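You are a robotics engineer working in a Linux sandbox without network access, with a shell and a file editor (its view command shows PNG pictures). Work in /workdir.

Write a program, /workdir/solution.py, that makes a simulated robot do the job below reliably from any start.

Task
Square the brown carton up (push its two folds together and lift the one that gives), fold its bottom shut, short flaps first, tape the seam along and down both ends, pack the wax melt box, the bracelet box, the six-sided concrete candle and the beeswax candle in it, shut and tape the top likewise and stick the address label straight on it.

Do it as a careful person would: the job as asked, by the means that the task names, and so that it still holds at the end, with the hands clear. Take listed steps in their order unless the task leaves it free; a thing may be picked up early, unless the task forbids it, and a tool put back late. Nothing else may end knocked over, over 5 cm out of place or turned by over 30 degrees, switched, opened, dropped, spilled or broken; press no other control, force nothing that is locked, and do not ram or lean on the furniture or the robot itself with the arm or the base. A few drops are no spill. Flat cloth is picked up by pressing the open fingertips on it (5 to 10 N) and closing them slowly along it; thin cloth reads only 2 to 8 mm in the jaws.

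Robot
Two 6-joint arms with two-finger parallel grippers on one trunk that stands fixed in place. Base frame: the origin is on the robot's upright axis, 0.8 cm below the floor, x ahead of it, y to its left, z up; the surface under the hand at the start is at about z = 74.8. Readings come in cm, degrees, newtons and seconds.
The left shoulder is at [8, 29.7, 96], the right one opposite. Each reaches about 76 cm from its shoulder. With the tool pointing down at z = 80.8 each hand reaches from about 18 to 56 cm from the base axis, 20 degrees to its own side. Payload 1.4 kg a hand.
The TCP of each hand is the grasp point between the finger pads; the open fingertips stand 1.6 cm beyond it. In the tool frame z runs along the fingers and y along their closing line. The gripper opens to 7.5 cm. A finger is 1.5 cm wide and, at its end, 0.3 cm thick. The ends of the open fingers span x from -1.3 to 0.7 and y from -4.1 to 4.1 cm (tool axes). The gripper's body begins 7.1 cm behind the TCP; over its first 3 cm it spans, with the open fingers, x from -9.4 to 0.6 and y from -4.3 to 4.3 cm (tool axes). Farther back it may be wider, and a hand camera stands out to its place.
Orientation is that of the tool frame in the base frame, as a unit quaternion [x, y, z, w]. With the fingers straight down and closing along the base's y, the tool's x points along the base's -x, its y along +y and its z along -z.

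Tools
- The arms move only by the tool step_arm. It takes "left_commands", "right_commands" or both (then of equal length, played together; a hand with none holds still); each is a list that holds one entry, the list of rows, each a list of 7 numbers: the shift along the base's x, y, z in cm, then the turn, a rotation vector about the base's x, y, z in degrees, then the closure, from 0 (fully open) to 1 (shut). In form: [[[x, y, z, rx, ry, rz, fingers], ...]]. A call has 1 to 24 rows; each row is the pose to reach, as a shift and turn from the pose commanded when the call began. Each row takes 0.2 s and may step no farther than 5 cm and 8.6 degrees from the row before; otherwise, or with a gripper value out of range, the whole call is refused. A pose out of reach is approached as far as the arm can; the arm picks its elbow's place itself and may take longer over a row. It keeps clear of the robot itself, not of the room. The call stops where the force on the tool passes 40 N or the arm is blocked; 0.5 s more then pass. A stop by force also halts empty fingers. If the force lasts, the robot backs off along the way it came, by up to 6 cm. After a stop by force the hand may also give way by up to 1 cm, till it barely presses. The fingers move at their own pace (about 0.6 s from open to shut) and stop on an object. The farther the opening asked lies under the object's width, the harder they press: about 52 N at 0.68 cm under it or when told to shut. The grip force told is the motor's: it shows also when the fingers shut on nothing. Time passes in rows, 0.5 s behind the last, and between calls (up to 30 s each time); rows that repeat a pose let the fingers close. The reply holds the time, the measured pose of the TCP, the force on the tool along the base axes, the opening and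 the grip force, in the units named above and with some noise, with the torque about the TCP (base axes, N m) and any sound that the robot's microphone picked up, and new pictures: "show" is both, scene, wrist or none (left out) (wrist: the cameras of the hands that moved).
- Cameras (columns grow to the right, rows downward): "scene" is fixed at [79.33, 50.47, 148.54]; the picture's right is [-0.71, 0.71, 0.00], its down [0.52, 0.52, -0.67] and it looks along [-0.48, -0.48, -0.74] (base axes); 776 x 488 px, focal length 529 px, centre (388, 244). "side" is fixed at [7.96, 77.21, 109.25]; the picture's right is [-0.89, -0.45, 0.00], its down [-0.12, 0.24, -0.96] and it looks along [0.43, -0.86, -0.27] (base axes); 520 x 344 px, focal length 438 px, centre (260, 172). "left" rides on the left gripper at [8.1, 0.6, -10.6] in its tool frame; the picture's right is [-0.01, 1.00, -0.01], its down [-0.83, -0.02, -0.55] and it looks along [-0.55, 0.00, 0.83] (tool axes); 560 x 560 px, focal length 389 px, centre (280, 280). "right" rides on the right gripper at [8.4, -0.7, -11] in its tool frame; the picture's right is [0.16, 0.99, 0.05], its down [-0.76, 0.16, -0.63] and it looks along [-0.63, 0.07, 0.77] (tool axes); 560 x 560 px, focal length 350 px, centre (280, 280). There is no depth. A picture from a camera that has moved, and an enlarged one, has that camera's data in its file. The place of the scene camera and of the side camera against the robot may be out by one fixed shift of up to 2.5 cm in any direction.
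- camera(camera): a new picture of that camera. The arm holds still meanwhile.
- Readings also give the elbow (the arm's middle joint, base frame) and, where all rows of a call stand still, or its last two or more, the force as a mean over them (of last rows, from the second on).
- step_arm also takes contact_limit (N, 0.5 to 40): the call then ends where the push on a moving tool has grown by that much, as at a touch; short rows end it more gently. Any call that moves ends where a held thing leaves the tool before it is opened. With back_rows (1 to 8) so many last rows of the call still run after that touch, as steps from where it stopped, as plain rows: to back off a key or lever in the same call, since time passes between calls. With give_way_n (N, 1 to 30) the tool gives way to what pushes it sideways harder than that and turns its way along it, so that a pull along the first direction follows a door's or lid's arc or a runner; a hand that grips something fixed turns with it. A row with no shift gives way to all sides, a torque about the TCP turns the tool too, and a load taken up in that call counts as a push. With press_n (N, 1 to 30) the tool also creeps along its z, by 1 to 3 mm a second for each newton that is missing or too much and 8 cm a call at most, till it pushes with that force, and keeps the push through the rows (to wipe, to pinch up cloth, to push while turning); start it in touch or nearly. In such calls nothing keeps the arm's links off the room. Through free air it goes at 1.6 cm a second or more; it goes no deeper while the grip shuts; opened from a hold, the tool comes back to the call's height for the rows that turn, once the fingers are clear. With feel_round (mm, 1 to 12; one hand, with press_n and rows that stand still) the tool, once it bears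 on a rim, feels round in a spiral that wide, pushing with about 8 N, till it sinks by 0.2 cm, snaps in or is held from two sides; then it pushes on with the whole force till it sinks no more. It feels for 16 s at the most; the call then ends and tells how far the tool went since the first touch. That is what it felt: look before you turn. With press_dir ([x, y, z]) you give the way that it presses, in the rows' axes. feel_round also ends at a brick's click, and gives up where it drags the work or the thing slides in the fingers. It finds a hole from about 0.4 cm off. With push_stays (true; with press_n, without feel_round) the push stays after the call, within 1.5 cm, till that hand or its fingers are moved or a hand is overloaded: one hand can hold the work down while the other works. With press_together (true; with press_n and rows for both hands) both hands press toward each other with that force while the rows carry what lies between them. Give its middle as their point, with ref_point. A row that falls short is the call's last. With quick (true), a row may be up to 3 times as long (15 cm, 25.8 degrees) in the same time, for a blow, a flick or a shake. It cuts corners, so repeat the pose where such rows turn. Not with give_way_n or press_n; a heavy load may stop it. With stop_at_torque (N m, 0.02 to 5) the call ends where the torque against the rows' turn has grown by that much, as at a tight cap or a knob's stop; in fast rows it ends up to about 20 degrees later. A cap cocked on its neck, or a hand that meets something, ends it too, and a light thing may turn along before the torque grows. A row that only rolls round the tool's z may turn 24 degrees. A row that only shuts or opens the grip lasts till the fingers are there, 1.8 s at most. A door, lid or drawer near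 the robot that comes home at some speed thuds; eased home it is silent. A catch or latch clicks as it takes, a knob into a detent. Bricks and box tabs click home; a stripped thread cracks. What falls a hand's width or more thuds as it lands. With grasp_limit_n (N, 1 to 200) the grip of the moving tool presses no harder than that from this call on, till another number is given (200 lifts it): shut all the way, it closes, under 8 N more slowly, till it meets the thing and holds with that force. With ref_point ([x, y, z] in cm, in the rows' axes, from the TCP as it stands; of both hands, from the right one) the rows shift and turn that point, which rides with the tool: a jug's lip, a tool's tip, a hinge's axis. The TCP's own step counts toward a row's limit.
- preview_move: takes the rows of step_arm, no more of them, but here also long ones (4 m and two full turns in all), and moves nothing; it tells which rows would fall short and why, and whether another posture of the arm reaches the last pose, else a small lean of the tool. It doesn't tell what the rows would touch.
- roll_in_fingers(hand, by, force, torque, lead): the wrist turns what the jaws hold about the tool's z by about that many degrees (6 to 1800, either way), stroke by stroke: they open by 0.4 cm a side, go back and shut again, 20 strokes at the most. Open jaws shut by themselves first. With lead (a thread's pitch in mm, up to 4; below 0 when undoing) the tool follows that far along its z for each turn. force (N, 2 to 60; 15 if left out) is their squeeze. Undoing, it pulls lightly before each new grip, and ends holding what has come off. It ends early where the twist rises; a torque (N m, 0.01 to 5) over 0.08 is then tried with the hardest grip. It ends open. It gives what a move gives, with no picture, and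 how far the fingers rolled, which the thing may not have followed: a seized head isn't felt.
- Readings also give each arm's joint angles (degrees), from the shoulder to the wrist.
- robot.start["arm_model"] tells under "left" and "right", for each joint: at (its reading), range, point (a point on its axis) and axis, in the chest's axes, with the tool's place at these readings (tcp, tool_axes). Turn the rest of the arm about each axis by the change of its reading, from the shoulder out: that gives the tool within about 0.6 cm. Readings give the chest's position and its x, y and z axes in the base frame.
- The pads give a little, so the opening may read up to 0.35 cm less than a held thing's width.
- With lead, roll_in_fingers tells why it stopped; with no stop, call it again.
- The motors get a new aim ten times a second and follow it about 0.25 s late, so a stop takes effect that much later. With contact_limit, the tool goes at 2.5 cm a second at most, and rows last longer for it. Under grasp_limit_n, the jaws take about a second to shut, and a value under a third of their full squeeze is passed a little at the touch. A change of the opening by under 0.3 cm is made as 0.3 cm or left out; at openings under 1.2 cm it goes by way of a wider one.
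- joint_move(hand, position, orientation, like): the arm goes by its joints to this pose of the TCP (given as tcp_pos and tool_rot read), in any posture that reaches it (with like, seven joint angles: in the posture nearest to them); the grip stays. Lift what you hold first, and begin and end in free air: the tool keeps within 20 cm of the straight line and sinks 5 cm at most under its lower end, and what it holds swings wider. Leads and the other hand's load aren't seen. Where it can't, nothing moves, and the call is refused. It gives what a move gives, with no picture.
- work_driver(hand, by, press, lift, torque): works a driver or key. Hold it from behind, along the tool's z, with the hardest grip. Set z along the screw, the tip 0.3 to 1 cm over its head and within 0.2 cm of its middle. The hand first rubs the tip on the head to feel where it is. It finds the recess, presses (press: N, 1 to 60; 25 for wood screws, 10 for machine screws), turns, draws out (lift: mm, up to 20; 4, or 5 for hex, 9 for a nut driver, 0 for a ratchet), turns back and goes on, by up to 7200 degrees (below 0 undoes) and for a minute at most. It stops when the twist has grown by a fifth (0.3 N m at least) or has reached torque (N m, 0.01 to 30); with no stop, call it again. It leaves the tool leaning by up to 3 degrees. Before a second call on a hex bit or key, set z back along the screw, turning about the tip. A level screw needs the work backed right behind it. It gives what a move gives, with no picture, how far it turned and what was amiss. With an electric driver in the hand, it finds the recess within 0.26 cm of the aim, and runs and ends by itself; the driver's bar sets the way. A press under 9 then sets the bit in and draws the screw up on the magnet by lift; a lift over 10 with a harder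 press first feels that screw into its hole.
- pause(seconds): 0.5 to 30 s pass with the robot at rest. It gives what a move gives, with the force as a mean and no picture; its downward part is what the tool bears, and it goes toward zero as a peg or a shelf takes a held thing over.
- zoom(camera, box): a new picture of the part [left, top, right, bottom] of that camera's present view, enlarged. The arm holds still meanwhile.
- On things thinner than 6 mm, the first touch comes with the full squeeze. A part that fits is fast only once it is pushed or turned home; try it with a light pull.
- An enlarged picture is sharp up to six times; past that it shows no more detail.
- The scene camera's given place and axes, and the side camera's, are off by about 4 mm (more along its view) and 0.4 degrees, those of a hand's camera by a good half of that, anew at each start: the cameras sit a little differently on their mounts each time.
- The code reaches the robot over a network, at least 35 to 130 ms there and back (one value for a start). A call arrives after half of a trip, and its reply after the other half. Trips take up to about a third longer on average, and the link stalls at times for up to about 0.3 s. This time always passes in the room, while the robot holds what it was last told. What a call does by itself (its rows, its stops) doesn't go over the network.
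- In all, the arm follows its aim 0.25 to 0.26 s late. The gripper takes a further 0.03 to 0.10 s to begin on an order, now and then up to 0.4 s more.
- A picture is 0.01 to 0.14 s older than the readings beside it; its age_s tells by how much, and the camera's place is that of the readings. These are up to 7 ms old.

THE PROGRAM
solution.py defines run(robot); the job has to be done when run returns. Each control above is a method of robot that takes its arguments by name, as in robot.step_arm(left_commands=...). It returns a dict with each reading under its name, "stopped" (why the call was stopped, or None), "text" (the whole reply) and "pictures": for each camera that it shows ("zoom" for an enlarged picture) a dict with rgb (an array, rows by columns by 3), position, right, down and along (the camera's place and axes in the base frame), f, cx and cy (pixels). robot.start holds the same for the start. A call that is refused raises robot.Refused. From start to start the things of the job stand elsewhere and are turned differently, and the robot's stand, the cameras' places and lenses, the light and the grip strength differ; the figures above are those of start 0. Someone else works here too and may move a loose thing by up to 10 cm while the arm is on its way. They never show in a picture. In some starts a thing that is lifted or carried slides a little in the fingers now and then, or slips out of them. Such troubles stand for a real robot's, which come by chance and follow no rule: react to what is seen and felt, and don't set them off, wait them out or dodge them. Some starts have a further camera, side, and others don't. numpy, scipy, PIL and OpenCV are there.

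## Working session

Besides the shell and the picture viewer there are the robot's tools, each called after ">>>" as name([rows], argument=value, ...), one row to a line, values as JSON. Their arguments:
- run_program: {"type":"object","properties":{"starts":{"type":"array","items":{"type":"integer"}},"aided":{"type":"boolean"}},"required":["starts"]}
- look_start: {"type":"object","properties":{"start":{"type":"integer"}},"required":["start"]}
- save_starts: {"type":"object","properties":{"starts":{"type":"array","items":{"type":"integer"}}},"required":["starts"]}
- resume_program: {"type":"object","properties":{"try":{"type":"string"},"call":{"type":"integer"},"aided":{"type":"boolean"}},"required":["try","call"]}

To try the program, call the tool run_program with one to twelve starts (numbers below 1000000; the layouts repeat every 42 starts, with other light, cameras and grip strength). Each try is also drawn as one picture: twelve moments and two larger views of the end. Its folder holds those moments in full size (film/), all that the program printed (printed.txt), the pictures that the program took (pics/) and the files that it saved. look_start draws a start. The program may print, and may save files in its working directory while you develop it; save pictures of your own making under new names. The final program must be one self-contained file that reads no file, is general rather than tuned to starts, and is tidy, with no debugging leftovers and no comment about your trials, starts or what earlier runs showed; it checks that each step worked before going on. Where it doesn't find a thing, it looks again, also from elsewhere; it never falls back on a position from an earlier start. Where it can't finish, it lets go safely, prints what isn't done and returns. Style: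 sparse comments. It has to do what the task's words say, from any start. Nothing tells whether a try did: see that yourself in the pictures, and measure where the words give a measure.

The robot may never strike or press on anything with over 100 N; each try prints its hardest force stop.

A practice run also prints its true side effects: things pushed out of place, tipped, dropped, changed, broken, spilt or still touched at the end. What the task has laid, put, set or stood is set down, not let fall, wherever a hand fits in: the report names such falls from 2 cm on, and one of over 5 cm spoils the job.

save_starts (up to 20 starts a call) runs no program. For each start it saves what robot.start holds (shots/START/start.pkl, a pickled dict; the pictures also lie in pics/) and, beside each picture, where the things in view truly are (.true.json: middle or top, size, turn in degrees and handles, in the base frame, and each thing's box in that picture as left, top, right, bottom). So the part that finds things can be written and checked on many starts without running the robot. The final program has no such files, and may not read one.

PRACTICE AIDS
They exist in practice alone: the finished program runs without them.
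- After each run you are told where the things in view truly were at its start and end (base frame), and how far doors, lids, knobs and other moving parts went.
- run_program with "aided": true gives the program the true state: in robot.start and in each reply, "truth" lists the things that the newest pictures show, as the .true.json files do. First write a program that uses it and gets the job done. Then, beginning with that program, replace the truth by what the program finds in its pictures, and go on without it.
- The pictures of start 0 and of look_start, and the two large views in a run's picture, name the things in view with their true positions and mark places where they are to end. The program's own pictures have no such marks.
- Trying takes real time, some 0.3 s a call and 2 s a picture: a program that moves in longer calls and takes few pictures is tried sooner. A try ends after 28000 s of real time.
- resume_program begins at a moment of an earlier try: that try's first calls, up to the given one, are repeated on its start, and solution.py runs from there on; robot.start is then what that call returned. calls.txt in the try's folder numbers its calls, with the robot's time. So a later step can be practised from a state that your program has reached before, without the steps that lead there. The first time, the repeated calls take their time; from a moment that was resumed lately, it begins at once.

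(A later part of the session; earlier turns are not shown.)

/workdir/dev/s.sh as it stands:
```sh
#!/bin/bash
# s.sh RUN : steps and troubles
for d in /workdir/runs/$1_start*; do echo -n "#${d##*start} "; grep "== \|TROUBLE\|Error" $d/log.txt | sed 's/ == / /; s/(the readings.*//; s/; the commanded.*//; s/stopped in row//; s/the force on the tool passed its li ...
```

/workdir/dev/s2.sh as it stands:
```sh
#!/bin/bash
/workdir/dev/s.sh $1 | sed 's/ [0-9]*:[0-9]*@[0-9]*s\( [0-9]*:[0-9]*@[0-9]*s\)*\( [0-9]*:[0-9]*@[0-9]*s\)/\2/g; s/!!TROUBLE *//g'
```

>>> run_program(starts=[2,5,45,46,48,49,51,55,56], aided=true)

```text
start 2: the program ran to its end; ended at 1213 s after 610 calls; force stops 0; side effects: none; picture: runs/075_start2/film.png
truly, at the start (base frame, cm): brown carton middle [47.5, 6.8, 74.3], turned -91.0 degrees; wax melt box middle [50.8, 45.7, 75.5], turned -172.0 degrees; brown carton inside top [42.8, 7.0, 82.0], turned -91.0 degrees; bracelet box middle [61.2, 30.7, 75.7], turned -45.0 degrees; six-sided concrete candle middle [49.0, 27.1, 76.3], turned 179.0 degrees; beeswax candle middle [38.6, 22.5, 78.0], turned 14.0 degrees; address label middle [51.1, -45.8, 81.6], turned -73.0 degrees; brown carton back bottom flap middle [38.0, -7.9, 75.2], turned to 0.0 degrees (shut 90.0, open 0.0); brown carton right bottom flap middle [38.3, -10.9, 74.6], turned to -0.0 degrees (shut 90.0, open 0.0); brown carton front bottom flap middle [38.4, 7.1, 74.3], turned to 0.0 degrees (shut 90.0, open 0.0); brown carton left bottom flap middle [38.8, 10.1, 75.0], turned to 0.0 degrees (shut 90.0, open 0.0); brown carton back wall middle [47.1, -8.1, 75.2], turned to 178.0 degrees (shut 90.0, open 0.0); brown carton right wall middle [47.0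, -11.2, 74.6], turned to 2.0 degrees (shut 90.0, open 0.0); brown carton left wall middle [47.6, 9.8, 75.0], turned to 2.0 degrees (shut 90.0, open 0.0); brown carton back top flap middle [56.3, -8.4, 75.2], turned to 0.0 degrees (shut 90.0, open 0.0); brown carton right top flap middle [55.8, -11.4, 74.6], turned to -0.0 degrees (shut 90.0, open 0.0)
truly, at the end (base frame, cm): brown carton middle [42.1, 5.1, 79.6], turned 39.0 degrees; wax melt box middle [51.5, 2.2, 76.2], turned 38.0 degrees; brown carton inside top [46.9, -0.9, 74.9], turned 39.0 degrees; bracelet box middle [51.4, 2.4, 79.1], turned -141.0 degrees; six-sided concrete candle middle [43.4, -6.4, 77.1], turned 122.0 degrees; beeswax candle middle [45.3, -0.4, 78.6], turned 54.0 degrees; address label middle [47.9, -4.1, 85.1], turned -48.0 degrees; label feeder middle [53.6, -45.0, 77.9], turned -73.0 degrees; brown carton left top flap middle [36.2, -9.7, 86.1], turned to -66.4 degrees (shut 90.0, open 0.0); brown carton left wall middle [38.9, -7.4, 79.6], turned to 87.4 degrees (shut 90.0, open 0.0); red tape gun middle [58.1, -27.7, 77.0], turned 12.0 degrees
truly, parts that move: brown carton back bottom flap turns from 90 (shut) to 0 (open) degrees: 0 at the start, -12 to 91.1 on the way, 90 at the end; brown carton right bottom flap turns from 90 (shut) to 0 (open) degrees: -0 at the start, -0 to 155.8 on the way, 89.7 at the end; brown carton front bottom flap turns from 90 (shut) to 0 (open) degrees: 0 at the start, -1.9 to 90.3 on the way, 90 at the end; brown carton left bottom flap turns from 90 (shut) to 0 (open) degrees: 0 at the start, 0 to 148.2 on the way, 89.7 at the end; brown carton back wall turns from 90 (shut) to 0 (open) degrees: 178 at the start, 50.1 to 178 on the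 way, 92.6 at the end; brown carton right wall turns from 90 (shut) to 0 (open) degrees: 2 at the start, 2 to 129.9 on the way, 87.4 at the end; brown carton left wall turns from 90 (shut) to 0 (open) degrees: 2 at the start, 2 to 129.9 on the way, 87.4 at the end; brown carton back top flap turns from 90 (shut) to 0 (open) degrees: 0 at the start, -6.6 to 90.4 on the way, 90.3 at the end
cpu 88 s, 347 MB

start 5: the program ran to its end; ended at 1321 s after 634 calls; force stops 0; side effects: none; picture: runs/075_start5/film.png
truly, at the start (base frame, cm): brown carton middle [37.4, 10.6, 74.8], turned -70.0 degrees; wax melt box middle [58.1, 46.6, 76.0], turned 171.0 degrees; brown carton inside top [33.0, 8.9, 82.4], turned -70.0 degrees; bracelet box middle [38.8, 35.9, 76.2], turned 9.0 degrees; six-sided concrete candle middle [35.8, 49.9, 76.9], turned -63.0 degrees; beeswax candle middle [28.9, 29.8, 78.7], turned -63.0 degrees; address label middle [57.2, -42.5, 82.1], turned -85.0 degrees; brown carton back bottom flap middle [34.0, -6.7, 75.7], turned to 0.0 degrees (shut 90.0, open 0.0); brown carton front bottom flap middle [28.8, 7.4, 74.8], turned to 0.0 degrees (shut 90.0, open 0.0); brown carton right bottom flap middle [35.4, -9.4, 75.0], turned to -0.0 degrees (shut 90.0, open 0.0); brown carton left bottom flap middle [28.1, 10.4, 75.4], turned to 0.0 degrees (shut 90.0, open 0.0); brown carton back wall middle [42.6, -3.5, 75.7], turned to 178.0 degrees (shut 90.0, open 0.0); brown carton right wall middle [43.6, -6.3, 75.0], turned to 2.0 degrees (shut 90.0, open 0.0); brown carton left wall middle [36.3, 13.4, 75.4], turned to 2.0 degrees (shut 90.0, open 0.0); brown carton back top flap middle [51.2, -0.3, 75.7], turned to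 0.0 degrees (shut 90.0, open 0.0); brown carton front top flap middle [46.0, 13.7, 74.8], turned to 0.0 degrees (shut 90.0, open 0.0)
truly, at the end (base frame, cm): brown carton middle [44.9, 5.5, 80.1], turned 37.0 degrees; wax melt box middle [53.8, 2.6, 76.7], turned 37.0 degrees; brown carton inside top [49.5, -0.6, 75.4], turned 37.0 degrees; bracelet box middle [54.3, 2.7, 79.6], turned -143.0 degrees; six-sided concrete candle middle [44.5, -5.1, 77.6], turned -54.0 degrees; beeswax candle middle [47.9, -0.7, 79.3], turned 140.0 degrees; address label middle [49.6, -3.9, 85.6], turned -53.0 degrees; red tape gun middle [48.4, -21.8, 77.5], turned -5.0 degrees; label feeder middle [59.7, -42.3, 78.3], turned -85.0 degrees; brown carton left wall middle [41.0, -7.0, 80.1], turned to 89.2 degrees (shut 90.0, open 0.0); brown carton left top flap middle [44.0, -4.6, 85.0], turned to 90.0 degrees (shut 90.0, open 0.0)
truly, parts that move: brown carton back bottom flap turns from 90 (shut) to 0 (open) degrees: 0 at the start, -13.5 to 91.1 on the way, 90 at the end; brown carton front bottom flap turns from 90 (shut) to 0 (open) degrees: 0 at the start, 0 to 90.7 on the way, 90 at the end; brown carton right bottom flap turns from 90 (shut) to 0 (open) degrees: -0 at the start, -0 to 154.9 on the way, 89.7 at the end; brown carton left bottom flap turns from 90 (shut) to 0 (open) degrees: 0 at the start, 0 to 149.9 on the way, 89.7 at the end; brown carton back wall turns from 90 (shut) to 0 (open) degrees: 178 at the start, 46.9 to 178 on the way, 90.8 at the end; brown carton right wall turns from 90 (shut) to 0 (open) degrees: 2 at the start, 2 to 133.1 on the way, 89.2 at the end; brown carton left wall turns from 90 (shut) to 0 (open) degrees: 2 at the start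, 2 to 133.1 on the way, 89.2 at the end; brown carton back top flap turns from 90 (shut) to 0 (open) degrees: 0 at the start, -1.9 to 90.3 on the way, 90.3 at the end
cpu 105 s, 347 MB

start 45: the program ran to its end; ended at 1076 s after 678 calls; force stops 0; side effects: none; picture: runs/075_start45/film.png
truly, at the start (base frame, cm): brown carton middle [47.7, -0.6, 75.1], turned -71.0 degrees; wax melt box middle [69.7, 29.7, 76.1], turned -103.0 degrees; brown carton inside top [43.3, -2.1, 82.8], turned -71.0 degrees; bracelet box middle [57.2, 24.9, 76.3], turned -77.0 degrees; six-sided concrete candle middle [45.3, 20.7, 77.1], turned 20.0 degrees; beeswax candle middle [41.3, 43.5, 78.8], turned 4.0 degrees; address label middle [72.1, -48.9, 82.4], turned -95.0 degrees; brown carton left bottom flap middle [38.5, -0.5, 75.8], turned to 0.0 degrees (shut 90.0, open 0.0); brown carton front bottom flap middle [39.1, -3.5, 75.1], turned to 0.0 degrees (shut 90.0, open 0.0); brown carton back bottom flap middle [43.9, -17.7, 76.0], turned to 0.3 degrees (shut 90.0, open 0.0); brown carton left wall middle [46.8, 2.3, 75.8], turned to 2.0 degrees (shut 90.0, open 0.0); brown carton right bottom flap middle [45.2, -20.4, 75.3], turned to -0.0 degrees (shut 90.0, open 0.0); brown carton back wall middle [52.5, -14.8, 76.0], turned to 178.0 degrees (shut 90.0, open 0.0); brown carton right wall middle [53.5, -17.6, 75.3], turned to 2.0 degrees (shut 90.0, open 0.0); brown carton left top flap middle [55.1, 5.1, 75.8], turned to 0.0 degrees (shut 90.0, open 0.0); brown carton front top flap middle [56.4, 2.4, 75.1], turned to 0.0 degrees (shut 90.0, open 0.0)
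truly, at the end (base frame, cm): brown carton middle [38.9, 10.4, 80.4], turned 64.0 degrees; wax melt box middle [48.9, 12.2, 76.9], turned -117.0 degrees; brown carton inside top [45.8, 7.0, 75.7], turned 64.0 degrees; bracelet box middle [49.5, 12.2, 79.5], turned 65.0 degrees; six-sided concrete candle middle [45.2, 31.9, 77.5], turned 64.0 degrees; beeswax candle middle [41.3, 43.5, 78.8], turned 4.0 degrees; address label middle [72.1, -48.9, 82.4], turned -95.0 degrees; red tape gun middle [42.4, -48.4, 77.8], turned -75.0 degrees; brown carton front top flap middle [39.0, 10.4, 89.5], turned to 0.3 degrees (shut 90.0, open 0.0); brown carton right top flap middle [52.0, 19.8, 87.1], turned to -62.1 degrees (shut 90.0, open 0.0); brown carton right wall middle [50.6, 16.7, 80.4], turned to 88.9 degrees (shut 90.0, open 0.0)
truly, parts that move: brown carton left bottom flap turns from 90 (shut) to 0 (open) degrees: 0 at the start, 0 to 151.7 on the way, 91 at the end; brown carton front bottom flap turns from 90 (shut) to 0 (open) degrees: 0 at the start, -1 to 90.6 on the way, 90.4 at the end; brown carton back bottom flap turns from 90 (shut) to 0 (open) degrees: 0.3 at the start, -12.9 to 90.9 on the way, 90.3 at the end; brown carton left wall turns from 90 (shut) to 0 (open) degrees: 2 at the start, 2 to 135 on the way, 88.9 at the end; brown carton right bottom flap turns from 90 (shut) to 0 (open) degrees: -0 at the start, -0 to 152.9 on the way, 90.1 at the end; brown carton back wall turns from 90 (shut) to 0 (open) degrees: 178 at the start, 45 to 178 on the way, 91.1 at the end; brown carton right wall turns from 90 (shut) to 0 (open) degrees: 2 at the start, 2 to 135 on the way, 88.9 at the end; brown carton left top flap turns from 90 (shut) to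 0 (open) degrees: 0 at the start, -108.3 to 2.6 on the way, -63.5 at the end
FAILED 9 pack Failed('the concrete candle was not found')
cpu 102 s, 347 MB

start 46: the program ran to its end; ended at 1262 s after 622 calls; force stops 0; side effects: none; picture: runs/075_start46/film.png
truly, at the start (base frame, cm): brown carton middle [32.8, -1.2, 73.5], turned -21.0 degrees; wax melt box middle [56.1, 17.3, 74.7], turned -142.0 degrees; brown carton inside top [31.2, -5.6, 81.2], turned -21.0 degrees; bracelet box middle [40.9, 39.7, 74.9], turned 81.0 degrees; six-sided concrete candle middle [35.9, 27.2, 75.6], turned 175.0 degrees; beeswax candle middle [43.7, 21.1, 77.4], turned -52.0 degrees; address label middle [58.9, -39.5, 80.9], turned -96.0 degrees; brown carton left bottom flap middle [26.9, -8.2, 74.2], turned to 0.0 degrees (shut 90.0, open 0.0); brown carton front bottom flap middle [29.6, -9.7, 73.5], turned to 0.0 degrees (shut 90.0, open 0.0); brown carton left wall middle [30.0, -0.1, 74.2], turned to 2.0 degrees (shut 90.0, open 0.0); brown carton left top flap middle [33.2, 8.1, 74.2], turned to 0.0 degrees (shut 90.0, open 0.0); brown carton front top flap middle [36.1, 7.4, 73.5], turned to 0.0 degrees (shut 90.0, open 0.0); brown carton back bottom flap middle [43.6, -15.0, 74.4], turned to 0.0 degrees (shut 90.0, open 0.0); brown carton back wall middle [46.8, -6.5, 74.4], turned to 178.0 degrees (shut 90.0, open 0.0); brown carton right bottom flap middle [46.5, -15.7, 73.8], turned to -0.0 degrees (shut 90.0, open 0.0); brown carton back top flap middle [50.1, 2.0, 74.4], turned to 0.0 degrees (shut 90.0, open 0.0)
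truly, at the end (base frame, cm): brown carton middle [44.2, 5.0, 78.8], turned 37.0 degrees; wax melt box middle [53.9, 1.6, 75.4], turned -143.0 degrees; brown carton inside top [48.8, -1.1, 74.1], turned 37.0 degrees; bracelet box middle [54.0, 2.0, 78.3], turned -142.0 degrees; six-sided concrete candle middle [44.0, -5.3, 76.4], turned 126.0 degrees; beeswax candle middle [47.6, -1.0, 77.9], turned 165.0 degrees; address label middle [50.0, -4.9, 84.3], turned -47.0 degrees
truly, parts that move: brown carton left bottom flap turns from 90 (shut) to 0 (open) degrees: 0 at the start, 0 to 154.2 on the way, 89.7 at the end; brown carton front bottom flap turns from 90 (shut) to 0 (open) degrees: 0 at the start, -1.8 to 90.5 on the way, 90 at the end; brown carton left wall turns from 90 (shut) to 0 (open) degrees: 2 at the start, 2 to 131.9 on the way, 87.4 at the end; brown carton left top flap turns from 90 (shut) to 0 (open) degrees: 0 at the start, -110.5 to 100 on the way, 90 at the end; brown carton front top flap turns from 90 (shut) to 0 (open) degrees: 0 at the start, -1.6 to 90.3 on the way, 90.2 at the end; brown carton back bottom flap turns from 90 (shut) to 0 (open) degrees: 0 at the start, -12.7 to 91.2 on the way, 90 at the end; brown carton back wall turns from 90 (shut) to 0 (open) degrees: 178 at the start, 48.1 to 178 on the way, 92.6 at the end; brown carton right bottom flap turns from 90 (shut) to 0 (open) degrees: -0 at the start, -0.1 to 155.1 on the way, 89.7 at the end
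cpu 76 s, 347 MB

start 48: the program ran to its end; ended at 1349 s after 628 calls; force stops 0; side effects: none; picture: runs/075_start48/film.png
truly, at the start (base frame, cm): brown carton middle [53.4, 17.7, 74.9], turned -100.0 degrees; wax melt box middle [59.7, 49.2, 76.1], turned -142.0 degrees; brown carton inside top [48.7, 18.5, 82.5], turned -100.0 degrees; bracelet box middle [45.2, 54.6, 76.3], turned -43.0 degrees; six-sided concrete candle middle [54.9, 34.6, 76.7], turned -73.0 degrees; beeswax candle middle [36.1, 41.5, 78.2], turned -71.0 degrees; address label middle [63.5, -34.0, 82.2], turned -105.0 degrees; brown carton back bottom flap middle [41.9, 4.5, 75.8], turned to 0.0 degrees (shut 90.0, open 0.0); brown carton back wall middle [50.9, 3.0, 75.8], turned to 178.0 degrees (shut 90.0, open 0.0); brown carton front bottom flap middle [44.4, 19.3, 74.9], turned to 0.0 degrees (shut 90.0, open 0.0); brown carton left bottom flap middle [45.3, 22.2, 75.5], turned to 0.0 degrees (shut 90.0, open 0.0); red tape gun middle [55.9, -17.5, 77.6], turned 45.0 degrees; brown carton back top flap middle [59.9, 1.4, 75.8], turned to 0.0 degrees (shut 90.0, open 0.0); brown carton left wall middle [53.9, 20.7, 75.5], turned to 2.0 degrees (shut 90.0, open 0.0)
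truly, at the end (base frame, cm): brown carton middle [43.1, 6.5, 80.2], turned 36.0 degrees; wax melt box middle [52.3, 3.3, 76.8], turned -143.0 degrees; bracelet box middle [51.9, 3.7, 79.8], turned 36.0 degrees; six-sided concrete candle middle [42.0, -3.8, 77.4], turned -115.0 degrees; beeswax candle middle [46.5, 0.3, 78.8], turned 148.0 degrees; address label middle [48.5, -2.9, 85.7], turned -54.0 degrees; brown carton left wall middle [39.2, -5.9, 80.2], turned to 87.4 degrees (shut 90.0, open 0.0); brown carton left top flap middle [42.2, -3.5, 85.1], turned to 90.0 degrees (shut 90.0, open 0.0)
truly, parts that move: brown carton back bottom flap turns from 90 (shut) to 0 (open) degrees: 0 at the start, -12.2 to 91.1 on the way, 90 at the end; brown carton back wall turns from 90 (shut) to 0 (open) degrees: 178 at the start, 45 to 178 on the way, 92.6 at the end; brown carton front bottom flap turns from 90 (shut) to 0 (open) degrees: 0 at the start, -8.4 to 90.4 on the way, 90 at the end; brown carton left bottom flap turns from 90 (shut) to 0 (open) degrees: 0 at the start, 0 to 154 on the way, 89.7 at the end; brown carton back top flap turns from 90 (shut) to 0 (open) degrees: 0 at the start, -8.5 to 90.3 on the way, 90.3 at the end; brown carton left wall turns from 90 (shut) to 0 (open) degrees: 2 at the start, 2 to 135 on the way, 87.4 at the end; brown carton left top flap turns from 90 (shut) to 0 (open) degrees: 0 at the start, -107.2 to 98.9 on the way, 90 at the end; brown carton front top flap turns from 90 (shut) to 0 (open) degrees: 0 at the start, -8.2 to 90.3 on the way, 90.2 at the end
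cpu 96 s, 347 MB

start 49: the program ran to its end; ended at 1231 s after 630 calls; force stops 0; side effects: none; picture: runs/075_start49/film.png
truly, at the start (base frame, cm): brown carton middle [41.2, -6.8, 73.7], turned -97.0 degrees; wax melt box middle [49.4, 15.3, 74.8], turned -158.0 degrees; brown carton inside top [36.6, -6.2, 81.3], turned -97.0 degrees; bracelet box middle [58.8, 25.4, 75.0], turned -169.0 degrees; six-sided concrete candle middle [41.3, 35.5, 75.6], turned 102.0 degrees; beeswax candle middle [34.5, 12.2, 77.2], turned 71.0 degrees; address label middle [30.6, -59.2, 81.0], turned -122.0 degrees; brown carton back bottom flap middle [30.3, -20.6, 74.6], turned to 0.0 degrees (shut 90.0, open 0.0); brown carton right bottom flap middle [30.3, -23.6, 73.9], turned to -0.0 degrees (shut 90.0, open 0.0); brown carton front bottom flap middle [32.2, -5.7, 73.7], turned to 0.0 degrees (shut 90.0, open 0.0); brown carton back wall middle [39.3, -21.7, 74.6], turned to 178.0 degrees (shut 90.0, open 0.0); brown carton left bottom flap middle [33.0, -2.8, 74.3], turned to 0.0 degrees (shut 90.0, open 0.0); brown carton right wall middle [39.0, -24.7, 73.9], turned to 2.0 degrees (shut 90.0, open 0.0); brown carton left wall middle [41.6, -3.9, 74.3], turned to 2.0 degrees (shut 90.0, open 0.0); brown carton back top flap middle [48.4, -22.9, 74.6], turned to 0.0 degrees (shut 90.0, open 0.0); brown carton front top flap middle [50.3, -8.0, 73.7], turned to 0.0 degrees (shut 90.0, open 0.0)
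truly, at the end (base frame, cm): brown carton middle [43.0, 5.2, 79.0], turned 34.0 degrees; wax melt box middle [51.8, 2.2, 75.5], turned 37.0 degrees; brown carton inside top [47.3, -1.2, 74.3], turned 34.0 degrees; bracelet box middle [52.0, 2.5, 78.4], turned -146.0 degrees; six-sided concrete candle middle [41.8, -5.6, 76.3], turned 126.0 degrees; beeswax candle middle [46.2, -0.9, 77.7], turned 106.0 degrees; address label middle [48.0, -4.8, 84.5], turned -47.0 degrees; label feeder middle [32.8, -60.6, 77.2], turned -122.0 degrees; red tape gun middle [42.6, -40.2, 76.4], turned -13.0 degrees; brown carton left wall middle [38.5, -7.2, 79.0], turned to 89.8 degrees (shut 90.0, open 0.0); brown carton left top flap middle [41.7, -5.0, 83.9], turned to 90.0 degrees (shut 90.0, open 0.0)
truly, parts that move: brown carton back bottom flap turns from 90 (shut) to 0 (open) degrees: 0 at the start, -12.8 to 91 on the way, 90 at the end; brown carton right bottom flap turns from 90 (shut) to 0 (open) degrees: -0 at the start, -0 to 151.3 on the way, 89.7 at the end; brown carton front bottom flap turns from 90 (shut) to 0 (open) degrees: 0 at the start, -0.5 to 90.8 on the way, 90 at the end; brown carton back wall turns from 90 (shut) to 0 (open) degrees: 178 at the start, 45.9 to 178 on the way, 90.2 at the end; brown carton left bottom flap turns from 90 (shut) to 0 (open) degrees: 0 at the start, 0 to 151.1 on the way, 89.7 at the end; brown carton right wall turns from 90 (shut) to 0 (open) degrees: 2 at the start, 2 to 134.1 on the way, 89.8 at the end; brown carton left wall turns from 90 (shut) to 0 (open) degrees: 2 at the start, 2 to 134.1 on the way, 89.8 at the end; brown carton back top flap turns from 90 (shut) to 0 (open) degrees: 0 at the start, -2.8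 to 90.3 on the way, 90.3 at the end
The label is not quite straight.
cpu 82 s, 348 MB

start 51: the program ran to its end; ended at 573 s after 290 calls; force stops 1, the hardest at 42 N; side effects: parcel carton is still touched; picture: runs/075_start51/film.png
truly, at the start (base frame, cm): brown carton middle [43.0, 7.0, 74.9], turned -70.0 degrees; wax melt box middle [62.6, 1.8, 76.1], turned -70.0 degrees; brown carton inside top [38.5, 5.4, 82.6], turned -70.0 degrees; bracelet box middle [53.8, 33.3, 76.3], turned 1.0 degrees; six-sided concrete candle middle [37.2, 28.0, 76.9], turned -33.0 degrees; beeswax candle middle [49.3, 48.1, 78.5], turned -72.0 degrees; address label middle [59.9, -46.1, 82.2], turned -49.0 degrees; brown carton back bottom flap middle [39.5, -10.2, 75.8], turned to 0.0 degrees (shut 90.0, open 0.0); brown carton front bottom flap middle [34.4, 3.9, 74.9], turned to 0.0 degrees (shut 90.0, open 0.0); brown carton left bottom flap middle [33.7, 6.8, 75.5], turned to 0.0 degrees (shut 90.0, open 0.0); brown carton right bottom flap middle [40.9, -12.9, 75.1], turned to -0.0 degrees (shut 90.0, open 0.0); brown carton back wall middle [48.1, -7.1, 75.8], turned to 178.0 degrees (shut 90.0, open 0.0); brown carton left wall middle [41.9, 9.8, 75.5], turned to 2.0 degrees (shut 90.0, open 0.0); red tape gun middle [50.5, -25.9, 77.6], turned 37.0 degrees; brown carton back top flap middle [56.7, -4.0, 75.8], turned to 0.0 degrees (shut 90.0, open 0.0); brown carton front top flap middle [51.6, 10.1, 74.9], turned to 0.0 degrees (shut 90.0, open 0.0)
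truly, at the end (base frame, cm): brown carton middle [52.2, 8.3, 87.6], turned 176.0 degrees; wax melt box middle [58.2, 29.9, 76.1], turned -74.0 degrees; brown carton inside top [51.6, 0.7, 92.3], turned 176.0 degrees; bracelet box middle [40.3, 41.5, 76.3], turned -60.0 degrees; six-sided concrete candle middle [37.2, 28.0, 76.9], turned -33.0 degrees; beeswax candle middle [49.3, 48.1, 78.5], turned -72.0 degrees; address label middle [59.9, -46.1, 82.2], turned -49.0 degrees; brown carton right bottom flap middle [44.5, 1.1, 92.3], turned to 94.3 degrees (shut 90.0, open 0.0); brown carton right wall middle [40.7, 1.5, 87.6], turned to 88.2 degrees (shut 90.0, open 0.0); brown carton front bottom flap middle [51.9, 4.5, 92.9], turned to 90.3 degrees (shut 90.0, open 0.0); brown carton back bottom flap middle [50.8, -3.2, 92.9], turned to 90.4 degrees (shut 90.0, open 0.0); brown carton right top flap middle [40.7, 1.5, 78.9], turned to -0.0 degrees (shut 90.0, open 0.0); brown carton front top flap middle [52.2, 8.1, 78.5], turned to 2.9 degrees (shut 90.0, open 0.0); brown carton back wall middle [50.5, -7.0, 87.7], turned to 91.8 degrees (shut 90.0, open 0.0); brown carton left bottom flap middle [58.2, 0.2, 92.5], turned to 90.9 degrees (shut 90.0, open 0.0); brown carton back top flap middle [50.5, -7.1, 78.5], turned to -1.4 degrees (shut 90.0, open 0.0)
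truly, parts that move: brown carton back bottom flap turns from 90 (shut) to 0 (open) degrees: 0 at the start, -12.5 to 90.7 on the way, 90.4 at the end; brown carton front bottom flap turns from 90 (shut) to 0 (open) degrees: 0 at the start, -1.5 to 90.5 on the way, 90.3 at the end; brown carton left bottom flap turns from 90 (shut) to 0 (open) degrees: 0 at the start, 0 to 148.7 on the way, 90.9 at the end; brown carton right bottom flap turns from 90 (shut) to 0 (open) degrees: -0 at the start, -0 to 156.6 on the way, 94.3 at the end; brown carton back wall turns from 90 (shut) to 0 (open) degrees: 178 at the start, 49.1 to 178 on the way, 91.8 at the end; brown carton left wall turns from 90 (shut) to 0 (open) degrees: 2 at the start, 2 to 130.9 on the way, 88.2 at the end; brown carton back top flap turns from 90 (shut) to 0 (open) degrees: 0 at the start, -8.1 to 8.8 on the way, -1.4 at the end; brown carton front top flap turns from 90 (shut) to 0 (open) degrees: 0 at the start, -1.8 to 8.1 on the way, 2.9 at the end
FAILED 7 turn_over Refused('it found no way there; nothing moved')
The hands may not be clear: it found no way there; nothing moved
cpu 41 s, 347 MB

start 55: the program ran to its end; ended at 1140 s after 590 calls; force stops 0; side effects: none; picture: runs/075_start55/film.png
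truly, at the start (base frame, cm): brown carton middle [46.9, 9.9, 74.3], turned -91.0 degrees; wax melt box middle [45.5, 40.3, 75.5], turned 21.0 degrees; brown carton inside top [42.2, 10.0, 81.9], turned -91.0 degrees; bracelet box middle [64.4, 23.8, 75.7], turned -104.0 degrees; six-sided concrete candle middle [46.2, 27.4, 76.2], turned 147.0 degrees; beeswax candle middle [56.5, 33.8, 77.8], turned -70.0 degrees; address label middle [49.2, -47.0, 81.6], turned -89.0 degrees; brown carton back bottom flap middle [37.6, -4.9, 75.2], turned to 0.0 degrees (shut 90.0, open 0.0); brown carton right bottom flap middle [37.9, -7.9, 74.5], turned to -0.0 degrees (shut 90.0, open 0.0); brown carton left bottom flap middle [38.2, 13.1, 74.9], turned to 0.0 degrees (shut 90.0, open 0.0); brown carton front bottom flap middle [37.8, 10.1, 74.3], turned to 0.0 degrees (shut 90.0, open 0.0); brown carton back wall middle [46.7, -5.1, 75.2], turned to 178.0 degrees (shut 90.0, open 0.0); brown carton right wall middle [46.7, -8.1, 74.5], turned to 2.0 degrees (shut 90.0, open 0.0); brown carton left wall middle [46.9, 12.9, 74.9], turned to 2.0 degrees (shut 90.0, open 0.0); brown carton back top flap middle [55.8, -5.2, 75.2], turned to 0.0 degrees (shut 90.0, open 0.0); brown carton right top flap middle [55.4, -8.2, 74.5], turned to -0.0 degrees (shut 90.0, open 0.0)
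truly, at the end (base frame, cm): brown carton middle [43.5, 5.9, 79.6], turned 35.0 degrees; wax melt box middle [52.4, 2.8, 76.2], turned -145.0 degrees; brown carton inside top [47.8, -0.4, 74.9], turned 35.0 degrees; bracelet box middle [52.8, 2.6, 79.2], turned -143.0 degrees; six-sided concrete candle middle [42.7, -4.7, 76.9], turned 125.0 degrees; beeswax candle middle [46.5, -0.4, 78.3], turned 141.0 degrees; address label middle [48.4, -3.7, 85.1], turned -56.0 degrees; label feeder middle [51.8, -47.0, 77.8], turned -89.0 degrees
truly, parts that move: brown carton back bottom flap turns from 90 (shut) to 0 (open) degrees: 0 at the start, -13.2 to 90.7 on the way, 90 at the end; brown carton right bottom flap turns from 90 (shut) to 0 (open) degrees: -0 at the start, -0 to 153 on the way, 89.7 at the end; brown carton left bottom flap turns from 90 (shut) to 0 (open) degrees: 0 at the start, 0 to 151.9 on the way, 89.7 at the end; brown carton front bottom flap turns from 90 (shut) to 0 (open) degrees: 0 at the start, -0.1 to 90.5 on the way, 90 at the end; brown carton back wall turns from 90 (shut) to 0 (open) degrees: 178 at the start, 47 to 178 on the way, 92 at the end; brown carton right wall turns from 90 (shut) to 0 (open) degrees: 2 at the start, 2 to 133 on the way, 88 at the end; brown carton left wall turns from 90 (shut) to 0 (open) degrees: 2 at the start, 2 to 133 on the way, 88 at the end; brown carton back top flap turns from 90 (shut) to 0 (open) degrees: 0 at the start, -2.3 to 90.3 on the way, 90.3 at the end
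cpu 73 s, 347 MB

start 56: the program ran to its end; ended at 1143 s after 570 calls; force stops 0; side effects: none; picture: runs/075_start56/film.png
truly, at the start (base frame, cm): brown carton middle [35.3, 4.8, 74.8], turned -86.0 degrees; wax melt box middle [58.3, 13.4, 75.8], turned -3.0 degrees; brown carton inside top [30.6, 4.4, 82.4], turned -86.0 degrees; bracelet box middle [45.9, 27.5, 76.0], turned 102.0 degrees; six-sided concrete candle middle [31.4, 29.8, 76.7], turned 82.0 degrees; beeswax candle middle [39.4, 43.0, 78.3], turned 68.0 degrees; address label middle [41.3, -48.3, 82.1], turned -92.0 degrees; brown carton back bottom flap middle [27.3, -10.8, 75.7], turned to 0.0 degrees (shut 90.0, open 0.0); brown carton front bottom flap middle [26.2, 4.1, 74.8], turned to 0.0 degrees (shut 90.0, open 0.0); brown carton left bottom flap middle [26.4, 7.2, 75.4], turned to 0.0 degrees (shut 90.0, open 0.0); brown carton back wall middle [36.4, -10.2, 75.7], turned to 178.0 degrees (shut 90.0, open 0.0); brown carton right bottom flap middle [27.9, -13.8, 75.0], turned to -0.0 degrees (shut 90.0, open 0.0); brown carton left wall middle [35.1, 7.8, 75.4], turned to 2.0 degrees (shut 90.0, open 0.0); brown carton right wall middle [36.6, -13.2, 75.0], turned to 2.0 degrees (shut 90.0, open 0.0); brown carton left top flap middle [43.9, 8.4, 75.4], turned to 0.0 degrees (shut 90.0, open 0.0); brown carton back top flap middle [45.5, -9.6, 75.7], turned to 0.0 degrees (shut 90.0, open 0.0)
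truly, at the end (base frame, cm): brown carton middle [43.2, 4.6, 80.1], turned 35.0 degrees; wax melt box middle [52.7, 1.8, 76.5], turned -144.0 degrees; brown carton inside top [47.6, -1.7, 75.4], turned 35.0 degrees; bracelet box middle [52.7, 2.1, 79.2], turned -145.0 degrees; six-sided concrete candle middle [43.3, -7.5, 77.4], turned 4.0 degrees; beeswax candle middle [46.2, -0.9, 78.8], turned 92.0 degrees; address label middle [48.0, -4.5, 85.6], turned -54.0 degrees; label feeder middle [43.9, -48.3, 78.3], turned -92.0 degrees; red tape gun middle [48.1, -31.0, 77.5], turned 1.0 degrees; brown carton left wall middle [39.0, -7.7, 80.1], turned to 88.7 degrees (shut 90.0, open 0.0); brown carton left top flap middle [42.1, -5.4, 85.0], turned to 89.9 degrees (shut 90.0, open 0.0)
truly, parts that move: brown carton back bottom flap turns from 90 (shut) to 0 (open) degrees: 0 at the start, -12.8 to 90.8 on the way, 90 at the end; brown carton front bottom flap turns from 90 (shut) to 0 (open) degrees: 0 at the start, -0.7 to 90.5 on the way, 90 at the end; brown carton left bottom flap turns from 90 (shut) to 0 (open) degrees: 0 at the start, 0 to 147.7 on the way, 89.7 at the end; brown carton back wall turns from 90 (shut) to 0 (open) degrees: 178 at the start, 47.3 to 178 on the way, 91.3 at the end; brown carton right bottom flap turns from 90 (shut) to 0 (open) degrees: -0 at the start, -0 to 152.2 on the way, 89.7 at the end; brown carton left wall turns from 90 (shut) to 0 (open) degrees: 2 at the start, 2 to 132.7 on the way, 88.7 at the end; brown carton right wall turns from 90 (shut) to 0 (open) degrees: 2 at the start, 2 to 132.7 on the way, 88.7 at the end; brown carton left top flap turns from 90 (shut) to 0 (open) degrees: 0 at the start, -113.3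 to 102.6 on the way, 89.9 at the end
cpu 71 s, 348 MB
```

```bash
cd /workdir; dev/s2.sh 075
```

```text
#2 7:243@486s [258 531s the carton does not swing over] 9:309@648s [393 779s the concrete candle is not where it was set down] 15:594@1188s 
#45 1:43@80s [52 95s 7 (left hand): the held thing left the tool] [89 127s the concrete candle was not found] [98 143s 5 (left hand): the held thing left the tool] 9:370@714s [472 856s the concrete candle was not found] [513 899s the concrete candle was not found] [554 944s the concrete candle was not found] [595 988s the concrete candle was not found] [636 1031s the concrete candle was not found] [677 1074s the concrete candle was not found] 
#46 15:606@1237s 
#48 9:316@724s [328 744s 5 (left hand): the held thing left the tool] 15:611@1322s 
#49 15:613@1210s 
#5 7:244@497s [258 539s the carton does not swing over] [278 596s the carton does not swing over] [298 657s the carton does not swing over] 15:618@1296s 
#51 7:273@532s [281 565s 10 (right hand):  42 N ] [282 568s it found no way there; nothing moved] [282 568s it found no way there; nothing moved] [282 568s it found no way there; nothing moved] [282 568s it found no way there; nothing moved] [282 568s it found no way there; nothing moved] 
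#55 15:574@1118s 
#56 15:554@1122s 
```

```bash
cd /workdir; ls runs | tail -12; wc -l src/*.py
```

```text
074_start23
074_start5
074_start8
075_start2
075_start45
075_start46
075_start48
075_start49
075_start5
075_start51
075_start55
075_start56
   147 src/a_geo.py
   273 src/b_vis.py
    99 src/c_models.py
   309 src/d_rig.py
   210 src/e_survey.py
   204 src/f_goods.py
   468 src/g_carton.py
   154 src/h_tape.py
   226 src/i_pack.py
    91 src/y_run.py
  2181 total
```

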